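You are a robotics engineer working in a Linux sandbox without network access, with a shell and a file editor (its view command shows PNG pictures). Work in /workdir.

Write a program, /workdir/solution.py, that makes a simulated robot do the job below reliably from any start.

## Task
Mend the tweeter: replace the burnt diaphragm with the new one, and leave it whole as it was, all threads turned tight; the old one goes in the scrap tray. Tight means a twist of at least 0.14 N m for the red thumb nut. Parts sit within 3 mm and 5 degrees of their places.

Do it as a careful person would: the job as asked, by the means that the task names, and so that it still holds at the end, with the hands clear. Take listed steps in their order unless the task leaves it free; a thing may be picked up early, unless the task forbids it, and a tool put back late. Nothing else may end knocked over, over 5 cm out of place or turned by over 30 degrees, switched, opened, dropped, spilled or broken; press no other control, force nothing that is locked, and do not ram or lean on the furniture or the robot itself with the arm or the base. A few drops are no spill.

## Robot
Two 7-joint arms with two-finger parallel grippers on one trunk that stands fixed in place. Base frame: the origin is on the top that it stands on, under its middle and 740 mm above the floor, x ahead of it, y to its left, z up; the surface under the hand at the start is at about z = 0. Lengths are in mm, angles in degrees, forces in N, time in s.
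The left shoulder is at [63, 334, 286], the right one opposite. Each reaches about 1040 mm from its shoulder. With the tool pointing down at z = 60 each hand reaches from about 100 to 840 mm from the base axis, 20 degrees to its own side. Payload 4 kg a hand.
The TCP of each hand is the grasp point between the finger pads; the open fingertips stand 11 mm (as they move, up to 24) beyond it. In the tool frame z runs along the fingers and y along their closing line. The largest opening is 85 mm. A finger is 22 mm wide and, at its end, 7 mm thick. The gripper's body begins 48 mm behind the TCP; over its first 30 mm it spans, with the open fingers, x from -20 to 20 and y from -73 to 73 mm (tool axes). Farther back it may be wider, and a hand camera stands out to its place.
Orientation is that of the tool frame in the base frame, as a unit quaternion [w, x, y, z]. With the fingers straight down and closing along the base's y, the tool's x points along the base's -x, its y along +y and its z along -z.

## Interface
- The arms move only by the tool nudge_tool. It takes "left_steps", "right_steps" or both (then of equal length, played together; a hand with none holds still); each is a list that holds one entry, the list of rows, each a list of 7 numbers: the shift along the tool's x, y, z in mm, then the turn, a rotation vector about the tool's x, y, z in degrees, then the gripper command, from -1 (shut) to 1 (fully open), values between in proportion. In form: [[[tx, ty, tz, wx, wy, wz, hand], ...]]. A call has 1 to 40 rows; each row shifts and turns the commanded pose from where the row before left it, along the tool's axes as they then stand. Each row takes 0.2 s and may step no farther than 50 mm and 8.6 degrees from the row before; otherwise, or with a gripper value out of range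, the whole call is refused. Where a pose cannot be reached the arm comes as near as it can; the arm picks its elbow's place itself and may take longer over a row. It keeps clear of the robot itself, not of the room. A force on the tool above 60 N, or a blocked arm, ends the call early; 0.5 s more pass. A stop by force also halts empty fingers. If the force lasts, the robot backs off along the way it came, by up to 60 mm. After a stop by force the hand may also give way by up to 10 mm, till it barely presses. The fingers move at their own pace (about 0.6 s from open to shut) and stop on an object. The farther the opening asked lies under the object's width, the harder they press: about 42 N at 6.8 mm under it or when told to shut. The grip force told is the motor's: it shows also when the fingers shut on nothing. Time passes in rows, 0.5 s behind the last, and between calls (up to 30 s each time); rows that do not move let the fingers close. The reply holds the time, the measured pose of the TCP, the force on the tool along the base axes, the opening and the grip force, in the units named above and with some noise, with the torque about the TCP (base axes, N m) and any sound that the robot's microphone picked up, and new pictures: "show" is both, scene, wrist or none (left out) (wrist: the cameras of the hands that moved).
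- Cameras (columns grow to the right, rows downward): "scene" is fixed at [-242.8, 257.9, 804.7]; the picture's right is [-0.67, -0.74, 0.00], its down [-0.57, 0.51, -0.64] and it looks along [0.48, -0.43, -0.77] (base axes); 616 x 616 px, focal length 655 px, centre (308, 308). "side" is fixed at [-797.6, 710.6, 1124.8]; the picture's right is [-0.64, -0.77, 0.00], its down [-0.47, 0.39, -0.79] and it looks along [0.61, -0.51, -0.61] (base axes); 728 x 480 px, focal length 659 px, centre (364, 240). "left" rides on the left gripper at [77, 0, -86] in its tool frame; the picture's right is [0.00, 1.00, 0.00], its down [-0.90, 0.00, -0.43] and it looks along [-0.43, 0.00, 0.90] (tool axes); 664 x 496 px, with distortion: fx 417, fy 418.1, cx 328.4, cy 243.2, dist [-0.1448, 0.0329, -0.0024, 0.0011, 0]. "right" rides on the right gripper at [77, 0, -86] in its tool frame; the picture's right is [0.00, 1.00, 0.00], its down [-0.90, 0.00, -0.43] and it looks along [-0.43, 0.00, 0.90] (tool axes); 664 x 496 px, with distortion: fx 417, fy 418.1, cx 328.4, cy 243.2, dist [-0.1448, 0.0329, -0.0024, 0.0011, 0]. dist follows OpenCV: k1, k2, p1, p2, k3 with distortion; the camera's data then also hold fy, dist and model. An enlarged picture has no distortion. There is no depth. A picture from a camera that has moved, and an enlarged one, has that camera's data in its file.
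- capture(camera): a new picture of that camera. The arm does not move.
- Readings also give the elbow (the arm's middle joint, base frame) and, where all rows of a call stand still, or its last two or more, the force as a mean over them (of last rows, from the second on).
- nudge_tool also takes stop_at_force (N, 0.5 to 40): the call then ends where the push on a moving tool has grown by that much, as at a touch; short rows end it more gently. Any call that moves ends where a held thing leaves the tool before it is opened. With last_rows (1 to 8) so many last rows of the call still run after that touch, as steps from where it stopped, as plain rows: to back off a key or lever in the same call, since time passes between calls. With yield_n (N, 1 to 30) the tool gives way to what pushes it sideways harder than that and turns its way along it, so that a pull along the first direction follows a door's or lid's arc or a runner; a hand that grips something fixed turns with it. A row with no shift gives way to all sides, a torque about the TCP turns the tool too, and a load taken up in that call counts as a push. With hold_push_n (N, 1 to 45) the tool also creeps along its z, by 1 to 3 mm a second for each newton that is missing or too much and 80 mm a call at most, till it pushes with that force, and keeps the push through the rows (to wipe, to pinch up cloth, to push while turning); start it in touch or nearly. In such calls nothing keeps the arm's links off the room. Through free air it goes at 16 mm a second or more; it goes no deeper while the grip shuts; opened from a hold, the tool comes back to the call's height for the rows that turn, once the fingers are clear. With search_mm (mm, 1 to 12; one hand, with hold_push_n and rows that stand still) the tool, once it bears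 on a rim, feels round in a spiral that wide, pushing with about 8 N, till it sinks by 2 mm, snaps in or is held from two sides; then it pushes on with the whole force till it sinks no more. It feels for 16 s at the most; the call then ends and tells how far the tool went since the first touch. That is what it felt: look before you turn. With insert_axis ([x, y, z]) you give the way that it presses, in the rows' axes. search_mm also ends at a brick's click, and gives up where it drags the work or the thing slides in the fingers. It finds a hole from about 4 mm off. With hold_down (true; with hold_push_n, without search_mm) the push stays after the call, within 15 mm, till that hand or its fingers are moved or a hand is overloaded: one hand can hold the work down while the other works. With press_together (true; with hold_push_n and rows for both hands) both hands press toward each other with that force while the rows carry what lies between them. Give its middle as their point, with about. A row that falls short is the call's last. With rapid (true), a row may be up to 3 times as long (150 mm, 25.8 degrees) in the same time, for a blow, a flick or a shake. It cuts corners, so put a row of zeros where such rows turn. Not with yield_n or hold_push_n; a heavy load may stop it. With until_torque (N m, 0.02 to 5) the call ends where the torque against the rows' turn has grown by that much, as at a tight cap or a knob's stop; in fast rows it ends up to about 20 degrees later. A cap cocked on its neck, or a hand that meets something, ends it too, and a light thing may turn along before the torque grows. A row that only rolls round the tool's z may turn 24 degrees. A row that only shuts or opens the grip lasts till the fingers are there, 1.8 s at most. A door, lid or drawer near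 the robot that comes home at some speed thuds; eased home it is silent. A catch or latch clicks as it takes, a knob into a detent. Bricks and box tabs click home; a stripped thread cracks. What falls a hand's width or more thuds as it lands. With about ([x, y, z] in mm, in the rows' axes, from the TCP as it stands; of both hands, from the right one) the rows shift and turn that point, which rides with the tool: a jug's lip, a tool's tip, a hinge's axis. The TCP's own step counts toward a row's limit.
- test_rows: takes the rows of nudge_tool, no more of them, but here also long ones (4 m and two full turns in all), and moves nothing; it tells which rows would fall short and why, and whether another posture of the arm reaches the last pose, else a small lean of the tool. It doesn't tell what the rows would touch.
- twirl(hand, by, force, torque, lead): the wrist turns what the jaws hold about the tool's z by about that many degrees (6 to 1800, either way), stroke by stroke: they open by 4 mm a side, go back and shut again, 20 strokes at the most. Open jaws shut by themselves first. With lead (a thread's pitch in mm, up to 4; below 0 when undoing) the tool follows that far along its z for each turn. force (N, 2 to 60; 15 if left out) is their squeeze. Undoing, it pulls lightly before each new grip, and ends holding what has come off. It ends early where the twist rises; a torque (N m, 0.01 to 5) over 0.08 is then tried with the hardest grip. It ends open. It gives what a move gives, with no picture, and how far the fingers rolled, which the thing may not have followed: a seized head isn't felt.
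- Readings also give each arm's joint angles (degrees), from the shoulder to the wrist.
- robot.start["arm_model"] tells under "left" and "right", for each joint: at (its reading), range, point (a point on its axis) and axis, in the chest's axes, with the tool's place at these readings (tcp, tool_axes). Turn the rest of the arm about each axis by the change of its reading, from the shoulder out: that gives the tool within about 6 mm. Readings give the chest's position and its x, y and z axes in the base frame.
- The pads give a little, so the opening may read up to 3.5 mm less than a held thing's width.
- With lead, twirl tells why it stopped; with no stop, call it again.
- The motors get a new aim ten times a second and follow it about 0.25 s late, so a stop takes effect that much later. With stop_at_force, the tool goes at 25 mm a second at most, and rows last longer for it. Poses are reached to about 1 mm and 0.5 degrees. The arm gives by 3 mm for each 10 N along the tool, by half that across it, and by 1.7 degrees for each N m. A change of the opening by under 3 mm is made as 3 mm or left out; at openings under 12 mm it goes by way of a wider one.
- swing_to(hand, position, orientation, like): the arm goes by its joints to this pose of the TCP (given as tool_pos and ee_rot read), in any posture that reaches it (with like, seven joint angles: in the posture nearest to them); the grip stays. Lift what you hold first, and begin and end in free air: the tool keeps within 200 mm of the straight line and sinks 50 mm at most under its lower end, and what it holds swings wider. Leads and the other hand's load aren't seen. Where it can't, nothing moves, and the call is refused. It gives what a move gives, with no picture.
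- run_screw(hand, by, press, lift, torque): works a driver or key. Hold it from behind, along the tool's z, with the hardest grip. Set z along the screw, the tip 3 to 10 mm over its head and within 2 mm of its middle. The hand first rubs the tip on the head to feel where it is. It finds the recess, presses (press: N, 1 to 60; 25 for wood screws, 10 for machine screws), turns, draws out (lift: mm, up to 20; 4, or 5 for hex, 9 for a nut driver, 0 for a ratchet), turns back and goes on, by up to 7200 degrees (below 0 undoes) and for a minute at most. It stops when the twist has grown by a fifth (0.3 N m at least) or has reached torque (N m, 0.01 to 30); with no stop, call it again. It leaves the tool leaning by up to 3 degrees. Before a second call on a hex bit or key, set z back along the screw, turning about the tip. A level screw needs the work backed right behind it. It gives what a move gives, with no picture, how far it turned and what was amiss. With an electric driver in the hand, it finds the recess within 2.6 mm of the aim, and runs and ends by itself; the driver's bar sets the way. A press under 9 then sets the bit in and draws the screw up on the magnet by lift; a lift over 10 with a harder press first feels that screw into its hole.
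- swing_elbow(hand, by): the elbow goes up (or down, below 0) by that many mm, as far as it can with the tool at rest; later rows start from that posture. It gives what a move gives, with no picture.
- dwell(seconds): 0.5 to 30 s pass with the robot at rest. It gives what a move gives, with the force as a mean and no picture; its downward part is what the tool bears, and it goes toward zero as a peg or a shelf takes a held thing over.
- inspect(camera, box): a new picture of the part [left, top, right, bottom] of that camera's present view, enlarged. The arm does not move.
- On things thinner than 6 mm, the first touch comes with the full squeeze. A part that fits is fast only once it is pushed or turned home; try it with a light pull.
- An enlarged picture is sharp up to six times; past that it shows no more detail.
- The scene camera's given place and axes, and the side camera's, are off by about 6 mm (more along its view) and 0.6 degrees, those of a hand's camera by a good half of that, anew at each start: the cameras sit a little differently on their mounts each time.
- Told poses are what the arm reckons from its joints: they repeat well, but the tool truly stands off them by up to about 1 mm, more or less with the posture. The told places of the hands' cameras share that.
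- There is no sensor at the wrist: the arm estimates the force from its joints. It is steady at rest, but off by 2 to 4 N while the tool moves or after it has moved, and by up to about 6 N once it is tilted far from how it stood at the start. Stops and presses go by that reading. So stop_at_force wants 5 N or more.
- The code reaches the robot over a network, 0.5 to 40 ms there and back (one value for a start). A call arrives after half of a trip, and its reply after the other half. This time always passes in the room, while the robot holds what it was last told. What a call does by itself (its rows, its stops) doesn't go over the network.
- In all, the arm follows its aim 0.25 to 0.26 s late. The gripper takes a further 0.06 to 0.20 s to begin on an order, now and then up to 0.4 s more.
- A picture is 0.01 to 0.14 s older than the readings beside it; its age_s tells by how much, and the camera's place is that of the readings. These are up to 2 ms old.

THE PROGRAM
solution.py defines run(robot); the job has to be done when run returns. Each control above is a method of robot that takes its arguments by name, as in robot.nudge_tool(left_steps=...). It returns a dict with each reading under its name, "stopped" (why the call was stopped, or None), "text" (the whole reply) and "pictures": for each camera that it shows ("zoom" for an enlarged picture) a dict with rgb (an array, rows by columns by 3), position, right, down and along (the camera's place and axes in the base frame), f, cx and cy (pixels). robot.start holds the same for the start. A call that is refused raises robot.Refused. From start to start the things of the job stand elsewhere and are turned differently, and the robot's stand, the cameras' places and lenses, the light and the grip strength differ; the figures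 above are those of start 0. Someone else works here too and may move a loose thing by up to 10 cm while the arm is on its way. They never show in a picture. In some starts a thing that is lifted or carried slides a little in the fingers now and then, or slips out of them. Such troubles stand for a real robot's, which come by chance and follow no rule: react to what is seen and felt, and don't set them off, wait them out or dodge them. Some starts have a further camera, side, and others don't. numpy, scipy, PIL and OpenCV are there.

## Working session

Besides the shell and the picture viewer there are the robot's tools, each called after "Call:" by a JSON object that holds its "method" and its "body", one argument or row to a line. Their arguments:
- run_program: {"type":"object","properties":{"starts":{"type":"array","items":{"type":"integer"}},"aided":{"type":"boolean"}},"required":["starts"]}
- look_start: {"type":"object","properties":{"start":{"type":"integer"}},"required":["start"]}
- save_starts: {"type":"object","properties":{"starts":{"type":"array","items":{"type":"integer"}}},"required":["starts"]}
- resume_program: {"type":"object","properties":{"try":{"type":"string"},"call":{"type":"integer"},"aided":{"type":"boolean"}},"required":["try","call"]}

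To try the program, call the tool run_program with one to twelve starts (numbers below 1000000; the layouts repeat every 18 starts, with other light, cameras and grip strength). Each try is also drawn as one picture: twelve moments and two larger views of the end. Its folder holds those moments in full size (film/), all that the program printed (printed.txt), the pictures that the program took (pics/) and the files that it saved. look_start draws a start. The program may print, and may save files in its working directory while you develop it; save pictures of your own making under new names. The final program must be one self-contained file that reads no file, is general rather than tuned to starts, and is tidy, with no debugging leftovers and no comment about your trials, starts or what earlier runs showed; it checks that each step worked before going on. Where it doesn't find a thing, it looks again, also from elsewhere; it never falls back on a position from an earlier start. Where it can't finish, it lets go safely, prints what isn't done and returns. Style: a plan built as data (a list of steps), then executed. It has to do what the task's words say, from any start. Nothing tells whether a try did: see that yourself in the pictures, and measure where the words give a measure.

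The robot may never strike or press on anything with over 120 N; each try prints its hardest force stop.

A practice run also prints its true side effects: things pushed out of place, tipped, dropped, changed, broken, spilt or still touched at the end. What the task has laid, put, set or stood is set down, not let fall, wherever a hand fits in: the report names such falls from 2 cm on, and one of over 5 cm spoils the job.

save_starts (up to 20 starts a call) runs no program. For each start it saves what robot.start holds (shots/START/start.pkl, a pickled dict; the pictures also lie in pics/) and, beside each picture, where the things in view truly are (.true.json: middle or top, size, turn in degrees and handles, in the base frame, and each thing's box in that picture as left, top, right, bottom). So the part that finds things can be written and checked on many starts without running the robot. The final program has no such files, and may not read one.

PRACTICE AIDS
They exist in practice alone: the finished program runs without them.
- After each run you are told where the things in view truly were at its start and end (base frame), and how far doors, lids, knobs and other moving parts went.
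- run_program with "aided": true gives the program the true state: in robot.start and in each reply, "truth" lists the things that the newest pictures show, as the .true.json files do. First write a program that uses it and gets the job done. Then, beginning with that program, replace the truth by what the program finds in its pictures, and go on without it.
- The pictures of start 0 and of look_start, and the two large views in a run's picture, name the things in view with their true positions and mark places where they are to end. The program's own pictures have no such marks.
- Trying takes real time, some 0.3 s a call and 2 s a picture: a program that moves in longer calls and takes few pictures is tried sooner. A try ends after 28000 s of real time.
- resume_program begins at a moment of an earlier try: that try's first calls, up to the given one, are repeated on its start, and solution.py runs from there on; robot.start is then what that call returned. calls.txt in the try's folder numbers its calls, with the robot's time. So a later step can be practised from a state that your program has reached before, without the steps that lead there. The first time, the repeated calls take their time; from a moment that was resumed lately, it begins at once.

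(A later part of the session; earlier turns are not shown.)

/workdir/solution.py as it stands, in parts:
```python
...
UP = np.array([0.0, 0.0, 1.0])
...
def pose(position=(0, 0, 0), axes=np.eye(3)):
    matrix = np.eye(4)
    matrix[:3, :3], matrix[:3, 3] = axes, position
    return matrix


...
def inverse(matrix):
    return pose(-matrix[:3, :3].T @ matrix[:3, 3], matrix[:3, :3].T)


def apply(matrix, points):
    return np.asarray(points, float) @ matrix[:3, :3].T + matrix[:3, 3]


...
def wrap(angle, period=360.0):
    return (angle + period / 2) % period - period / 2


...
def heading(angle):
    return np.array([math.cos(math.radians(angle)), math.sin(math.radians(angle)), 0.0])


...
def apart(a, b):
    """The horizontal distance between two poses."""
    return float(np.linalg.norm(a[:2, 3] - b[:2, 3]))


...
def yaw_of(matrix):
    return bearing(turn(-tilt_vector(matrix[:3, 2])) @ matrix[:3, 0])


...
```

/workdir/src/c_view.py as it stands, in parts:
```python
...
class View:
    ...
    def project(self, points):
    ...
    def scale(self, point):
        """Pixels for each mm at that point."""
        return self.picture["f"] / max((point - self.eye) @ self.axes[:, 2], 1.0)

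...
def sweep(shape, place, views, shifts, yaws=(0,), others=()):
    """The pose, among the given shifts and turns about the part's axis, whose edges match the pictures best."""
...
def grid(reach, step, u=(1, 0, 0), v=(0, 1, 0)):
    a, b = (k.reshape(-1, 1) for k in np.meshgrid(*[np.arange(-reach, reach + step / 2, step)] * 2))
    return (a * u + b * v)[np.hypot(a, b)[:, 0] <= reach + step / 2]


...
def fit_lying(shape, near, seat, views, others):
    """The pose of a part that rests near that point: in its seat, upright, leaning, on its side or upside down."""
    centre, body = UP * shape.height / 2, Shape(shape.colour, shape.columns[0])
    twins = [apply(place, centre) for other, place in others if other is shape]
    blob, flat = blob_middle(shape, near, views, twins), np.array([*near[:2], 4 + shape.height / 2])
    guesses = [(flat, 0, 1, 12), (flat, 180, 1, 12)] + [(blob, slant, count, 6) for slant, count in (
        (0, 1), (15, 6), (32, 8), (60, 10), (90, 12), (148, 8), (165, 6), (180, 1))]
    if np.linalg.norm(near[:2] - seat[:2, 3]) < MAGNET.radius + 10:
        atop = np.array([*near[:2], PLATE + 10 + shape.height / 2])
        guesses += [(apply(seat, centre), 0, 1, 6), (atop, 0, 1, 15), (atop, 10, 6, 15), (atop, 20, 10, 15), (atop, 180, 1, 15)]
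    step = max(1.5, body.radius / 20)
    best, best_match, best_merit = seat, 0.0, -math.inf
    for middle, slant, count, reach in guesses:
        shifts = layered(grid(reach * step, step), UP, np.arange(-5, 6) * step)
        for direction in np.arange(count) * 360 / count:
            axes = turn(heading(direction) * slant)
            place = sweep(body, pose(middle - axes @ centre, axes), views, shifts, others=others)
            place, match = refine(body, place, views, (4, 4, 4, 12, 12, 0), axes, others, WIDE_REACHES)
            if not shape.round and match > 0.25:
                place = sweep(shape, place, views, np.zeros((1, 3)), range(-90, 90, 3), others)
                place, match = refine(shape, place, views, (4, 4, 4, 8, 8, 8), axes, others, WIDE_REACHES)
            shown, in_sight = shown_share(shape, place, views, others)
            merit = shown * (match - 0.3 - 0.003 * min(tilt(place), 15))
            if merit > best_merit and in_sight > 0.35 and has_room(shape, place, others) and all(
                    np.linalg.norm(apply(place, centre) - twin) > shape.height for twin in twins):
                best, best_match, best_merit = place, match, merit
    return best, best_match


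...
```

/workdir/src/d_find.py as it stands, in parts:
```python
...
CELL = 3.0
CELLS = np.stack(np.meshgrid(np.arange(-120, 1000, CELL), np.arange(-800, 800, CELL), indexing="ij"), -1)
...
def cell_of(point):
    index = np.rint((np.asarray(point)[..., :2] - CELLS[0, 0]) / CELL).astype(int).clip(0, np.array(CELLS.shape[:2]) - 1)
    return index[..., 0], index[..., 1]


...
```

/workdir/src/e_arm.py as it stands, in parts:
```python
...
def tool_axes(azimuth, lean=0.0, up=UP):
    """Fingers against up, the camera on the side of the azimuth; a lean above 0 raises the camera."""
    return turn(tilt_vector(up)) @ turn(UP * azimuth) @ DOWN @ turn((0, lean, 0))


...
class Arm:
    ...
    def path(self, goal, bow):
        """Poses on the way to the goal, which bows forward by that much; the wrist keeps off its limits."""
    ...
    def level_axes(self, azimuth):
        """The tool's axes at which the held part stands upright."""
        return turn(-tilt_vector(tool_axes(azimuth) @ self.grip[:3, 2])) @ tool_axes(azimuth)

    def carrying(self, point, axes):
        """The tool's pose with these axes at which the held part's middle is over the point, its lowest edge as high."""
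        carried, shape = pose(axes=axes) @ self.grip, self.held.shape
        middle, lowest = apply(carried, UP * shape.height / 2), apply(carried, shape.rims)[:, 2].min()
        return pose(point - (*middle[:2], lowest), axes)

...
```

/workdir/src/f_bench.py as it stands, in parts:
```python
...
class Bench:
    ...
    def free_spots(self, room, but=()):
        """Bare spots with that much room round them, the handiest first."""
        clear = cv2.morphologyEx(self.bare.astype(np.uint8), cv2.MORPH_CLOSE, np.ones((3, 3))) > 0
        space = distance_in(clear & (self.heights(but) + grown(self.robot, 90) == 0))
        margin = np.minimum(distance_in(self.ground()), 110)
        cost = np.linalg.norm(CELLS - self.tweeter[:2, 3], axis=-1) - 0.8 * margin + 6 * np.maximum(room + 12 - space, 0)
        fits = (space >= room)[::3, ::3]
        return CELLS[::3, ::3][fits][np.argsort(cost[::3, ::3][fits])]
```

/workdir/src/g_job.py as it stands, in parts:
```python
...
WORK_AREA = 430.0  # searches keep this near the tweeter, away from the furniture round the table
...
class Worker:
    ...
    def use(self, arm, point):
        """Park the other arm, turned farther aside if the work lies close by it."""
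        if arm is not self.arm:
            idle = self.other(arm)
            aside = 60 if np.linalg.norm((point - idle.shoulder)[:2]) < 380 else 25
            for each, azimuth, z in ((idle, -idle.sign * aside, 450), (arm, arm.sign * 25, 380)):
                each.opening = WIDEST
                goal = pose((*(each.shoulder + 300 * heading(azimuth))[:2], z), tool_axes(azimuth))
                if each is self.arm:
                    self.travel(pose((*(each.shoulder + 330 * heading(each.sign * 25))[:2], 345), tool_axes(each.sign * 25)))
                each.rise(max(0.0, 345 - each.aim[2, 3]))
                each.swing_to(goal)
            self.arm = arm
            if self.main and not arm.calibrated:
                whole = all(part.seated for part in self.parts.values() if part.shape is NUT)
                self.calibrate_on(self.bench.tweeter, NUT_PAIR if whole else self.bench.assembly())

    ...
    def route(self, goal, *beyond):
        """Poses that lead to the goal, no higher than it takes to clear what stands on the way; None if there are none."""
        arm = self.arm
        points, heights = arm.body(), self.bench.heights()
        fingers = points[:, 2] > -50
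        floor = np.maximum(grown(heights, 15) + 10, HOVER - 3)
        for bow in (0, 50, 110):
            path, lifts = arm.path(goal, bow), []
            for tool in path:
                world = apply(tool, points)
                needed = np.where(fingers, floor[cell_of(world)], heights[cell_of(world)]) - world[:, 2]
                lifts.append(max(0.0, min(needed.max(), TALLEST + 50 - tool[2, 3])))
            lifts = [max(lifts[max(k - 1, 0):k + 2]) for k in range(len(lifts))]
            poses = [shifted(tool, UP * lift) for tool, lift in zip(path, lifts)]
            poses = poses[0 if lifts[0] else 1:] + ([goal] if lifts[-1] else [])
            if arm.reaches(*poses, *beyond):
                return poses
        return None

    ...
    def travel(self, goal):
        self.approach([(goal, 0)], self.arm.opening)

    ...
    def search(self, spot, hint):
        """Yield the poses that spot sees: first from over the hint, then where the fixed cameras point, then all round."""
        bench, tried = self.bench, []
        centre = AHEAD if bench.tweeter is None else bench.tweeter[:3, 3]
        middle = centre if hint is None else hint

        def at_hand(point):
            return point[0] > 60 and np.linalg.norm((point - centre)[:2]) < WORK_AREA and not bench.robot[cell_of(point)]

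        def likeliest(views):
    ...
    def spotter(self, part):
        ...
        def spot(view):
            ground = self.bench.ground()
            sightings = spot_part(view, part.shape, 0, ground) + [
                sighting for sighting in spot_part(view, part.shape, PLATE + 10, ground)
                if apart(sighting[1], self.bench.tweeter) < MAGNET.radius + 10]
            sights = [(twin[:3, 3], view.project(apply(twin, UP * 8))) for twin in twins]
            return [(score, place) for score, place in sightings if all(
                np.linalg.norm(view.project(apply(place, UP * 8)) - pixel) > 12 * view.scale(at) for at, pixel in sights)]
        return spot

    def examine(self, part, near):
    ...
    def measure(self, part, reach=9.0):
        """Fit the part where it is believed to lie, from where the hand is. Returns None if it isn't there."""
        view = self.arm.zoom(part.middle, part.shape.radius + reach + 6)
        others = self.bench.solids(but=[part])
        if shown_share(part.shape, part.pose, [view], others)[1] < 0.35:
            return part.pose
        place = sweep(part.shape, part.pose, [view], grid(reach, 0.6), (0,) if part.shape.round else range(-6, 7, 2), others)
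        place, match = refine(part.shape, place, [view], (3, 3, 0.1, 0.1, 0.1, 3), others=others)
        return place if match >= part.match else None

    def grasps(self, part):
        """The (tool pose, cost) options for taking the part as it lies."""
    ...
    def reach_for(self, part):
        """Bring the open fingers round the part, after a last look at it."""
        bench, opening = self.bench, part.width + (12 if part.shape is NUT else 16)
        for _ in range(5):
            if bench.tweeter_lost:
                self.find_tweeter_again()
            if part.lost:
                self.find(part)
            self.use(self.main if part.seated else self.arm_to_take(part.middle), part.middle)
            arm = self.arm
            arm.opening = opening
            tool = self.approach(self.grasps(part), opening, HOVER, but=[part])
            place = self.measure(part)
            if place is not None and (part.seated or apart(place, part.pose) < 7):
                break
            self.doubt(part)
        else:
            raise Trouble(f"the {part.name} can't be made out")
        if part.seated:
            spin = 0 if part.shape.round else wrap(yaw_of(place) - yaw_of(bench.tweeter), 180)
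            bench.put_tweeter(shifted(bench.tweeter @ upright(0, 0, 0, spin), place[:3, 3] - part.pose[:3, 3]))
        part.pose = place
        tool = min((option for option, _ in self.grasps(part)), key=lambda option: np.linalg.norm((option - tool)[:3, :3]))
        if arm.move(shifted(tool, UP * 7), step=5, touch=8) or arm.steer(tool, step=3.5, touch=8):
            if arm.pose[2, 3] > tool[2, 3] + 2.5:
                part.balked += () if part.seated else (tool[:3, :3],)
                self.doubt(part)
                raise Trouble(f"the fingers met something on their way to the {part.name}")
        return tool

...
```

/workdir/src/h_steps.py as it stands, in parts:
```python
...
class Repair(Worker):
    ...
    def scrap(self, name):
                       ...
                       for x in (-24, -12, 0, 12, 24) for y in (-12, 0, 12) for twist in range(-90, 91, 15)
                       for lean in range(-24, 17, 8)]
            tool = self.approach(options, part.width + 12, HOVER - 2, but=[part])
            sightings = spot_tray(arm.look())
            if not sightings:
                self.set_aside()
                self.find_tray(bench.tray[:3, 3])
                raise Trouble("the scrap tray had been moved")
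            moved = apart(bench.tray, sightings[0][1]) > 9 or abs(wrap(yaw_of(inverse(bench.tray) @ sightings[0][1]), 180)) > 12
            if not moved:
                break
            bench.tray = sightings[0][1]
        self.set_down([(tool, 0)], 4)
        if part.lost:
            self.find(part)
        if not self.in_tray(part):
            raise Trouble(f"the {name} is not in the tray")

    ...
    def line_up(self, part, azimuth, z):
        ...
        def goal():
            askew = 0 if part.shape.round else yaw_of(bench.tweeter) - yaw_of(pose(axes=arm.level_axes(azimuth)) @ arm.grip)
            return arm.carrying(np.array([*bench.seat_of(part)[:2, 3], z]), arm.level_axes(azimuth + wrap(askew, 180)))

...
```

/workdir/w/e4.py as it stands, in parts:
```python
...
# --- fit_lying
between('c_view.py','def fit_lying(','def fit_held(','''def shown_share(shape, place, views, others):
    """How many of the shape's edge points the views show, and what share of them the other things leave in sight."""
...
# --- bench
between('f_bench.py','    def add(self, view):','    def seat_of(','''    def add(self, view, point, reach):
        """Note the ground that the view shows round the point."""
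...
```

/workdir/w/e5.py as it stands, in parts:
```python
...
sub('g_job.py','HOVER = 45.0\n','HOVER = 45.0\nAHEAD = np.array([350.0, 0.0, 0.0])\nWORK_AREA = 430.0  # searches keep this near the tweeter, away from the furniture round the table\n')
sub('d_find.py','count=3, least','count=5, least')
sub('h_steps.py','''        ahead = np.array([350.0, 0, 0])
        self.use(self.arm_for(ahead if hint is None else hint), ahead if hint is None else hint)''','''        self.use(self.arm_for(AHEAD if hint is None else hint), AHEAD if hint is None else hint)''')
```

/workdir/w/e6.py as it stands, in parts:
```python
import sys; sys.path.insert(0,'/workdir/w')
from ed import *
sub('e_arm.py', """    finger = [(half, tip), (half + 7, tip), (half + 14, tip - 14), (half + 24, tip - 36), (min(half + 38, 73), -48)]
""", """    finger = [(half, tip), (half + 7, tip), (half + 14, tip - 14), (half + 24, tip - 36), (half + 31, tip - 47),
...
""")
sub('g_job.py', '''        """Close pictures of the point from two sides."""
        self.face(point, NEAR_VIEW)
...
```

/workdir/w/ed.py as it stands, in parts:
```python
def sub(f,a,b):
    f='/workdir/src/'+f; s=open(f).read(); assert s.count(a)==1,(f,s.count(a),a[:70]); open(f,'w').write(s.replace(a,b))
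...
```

```bash
cd /workdir; cat > w/e7.py <<'EOF'
import sys; sys.path.insert(0,'/workdir/w')
from ed import *
sub('c_view.py', """        guesses += [(apply(seat, centre), 0, 1, 6), (atop, 0, 1, 15), (atop, 10, 6, 15), (atop, 20, 10, 15), (atop, 180, 1, 15)]
""", """        guesses.append((apply(seat, centre), 0, 1, 6))
        guesses += [(atop, slant, count, 15) for slant, count in ((0, 1), (10, 6), (20, 10), (180, 1))]
""")
sub('d_find.py', """    index = np.rint((np.asarray(point)[..., :2] - CELLS[0, 0]) / CELL).astype(int).clip(0, np.array(CELLS.shape[:2]) - 1)
""", """    index = np.rint((np.asarray(point)[..., :2] - CELLS[0, 0]) / CELL).astype(int)
    index = index.clip(0, np.array(CELLS.shape[:2]) - 1)
""")
sub('e_arm.py', '''"""The tool's pose with these axes at which the held part's middle is over the point, its lowest edge as high."""''',
 '''"""The tool's pose with these axes that has the held part's middle over the point, its lowest edge as high."""''')
sub('f_bench.py', """        cost = np.linalg.norm(CELLS - self.tweeter[:2, 3], axis=-1) - 0.8 * margin + 6 * np.maximum(room + 12 - space, 0)
""", """        distance = np.linalg.norm(CELLS - self.tweeter[:2, 3], axis=-1)
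        cost = distance - 0.8 * margin + 6 * np.maximum(room + 12 - space, 0)
""")
sub('g_job.py', """                    self.travel(pose((*(each.shoulder + 330 * heading(each.sign * 25))[:2], 345), tool_axes(each.sign * 25)))
""", """                    inward = each.sign * 25
                    self.travel(pose((*(each.shoulder + 330 * heading(inward))[:2], 345), tool_axes(inward)))
""")
sub('g_job.py', '''"""Poses that lead to the goal, no higher than it takes to clear what stands on the way; None if there are none."""''',
 '''"""Poses that lead to the goal, just high enough to clear what stands on the way; None if there are none."""''')
sub('g_job.py', '''"""Yield the poses that spot sees: first from over the hint, then where the fixed cameras point, then all round."""''',
 '''"""Yield the poses that spot sees: from over the hint, then where the fixed cameras point, then all round."""''')
sub('g_job.py', """            return point[0] > 60 and np.linalg.norm((point - centre)[:2]) < WORK_AREA and not bench.robot[cell_of(point)]
""", """            near = np.linalg.norm((point - centre)[:2]) < WORK_AREA
            return near and point[0] > 60 and not bench.robot[cell_of(point)]
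""")
sub('g_job.py', """            return [(score, place) for score, place in sightings if all(
                np.linalg.norm(view.project(apply(place, UP * 8)) - pixel) > 12 * view.scale(at) for at, pixel in sights)]
""", """            return [(score, place) for score, place in sightings
                    if all(np.linalg.norm(view.project(apply(place, UP * 8)) - pixel) > 12 * view.scale(at)
                           for at, pixel in sights)]
""")
sub('g_job.py', """        place = sweep(part.shape, part.pose, [view], grid(reach, 0.6), (0,) if part.shape.round else range(-6, 7, 2), others)
""", """        yaws = (0,) if part.shape.round else range(-6, 7, 2)
        place = sweep(part.shape, part.pose, [view], grid(reach, 0.6), yaws, others)
""")
sub('g_job.py', """        tool = min((option for option, _ in self.grasps(part)), key=lambda option: np.linalg.norm((option - tool)[:3, :3]))
""", """        options = [option for option, _ in self.grasps(part)]
        tool = min(options, key=lambda option: np.linalg.norm((option - tool)[:3, :3]))
""")
sub('h_steps.py', """            moved = apart(bench.tray, sightings[0][1]) > 9 or abs(wrap(yaw_of(inverse(bench.tray) @ sightings[0][1]), 180)) > 12
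            if not moved:
                break
            bench.tray = sightings[0][1]
""", """            seen = sightings[0][1]
            if apart(bench.tray, seen) <= 9 and abs(wrap(yaw_of(seen) - yaw_of(bench.tray), 180)) <= 12:
                break
            bench.tray = seen
""")
sub('h_steps.py', """            askew = 0 if part.shape.round else yaw_of(bench.tweeter) - yaw_of(pose(axes=arm.level_axes(azimuth)) @ arm.grip)
""", """            held = pose(axes=arm.level_axes(azimuth)) @ arm.grip
            askew = 0 if part.shape.round else yaw_of(bench.tweeter) - yaw_of(held)
""")
EOF
python3 w/e7.py && w/build final && python3 w/unused.py; mkdir -p bak/v6 && cp src/* bak/v6/ && cp solution.py bak/v6/final.py; tail -c 600 solution.py
```

```text
1671 solution.py
never loaded ['__init__', '_', 'run']
[]
f"the {repair.arm.held.name} is still in the hand")
            step.action(repair, *step.arguments)
            return True
        except Trouble as trouble:
            print(f"  {trouble}")
            repair.recover(trouble)
            attempts -= trouble.weight
    return False


def run(robot):
    repair = Repair(robot)
    for number, step in enumerate(PLAN):
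        print(f"{number + 1}. {step.title}")
        if not carry_out(repair, step):
            print("Not done: " + "; ".join(left.title for left in PLAN[number:]) + ".")
            return
    print("The tweeter is mended.")
```

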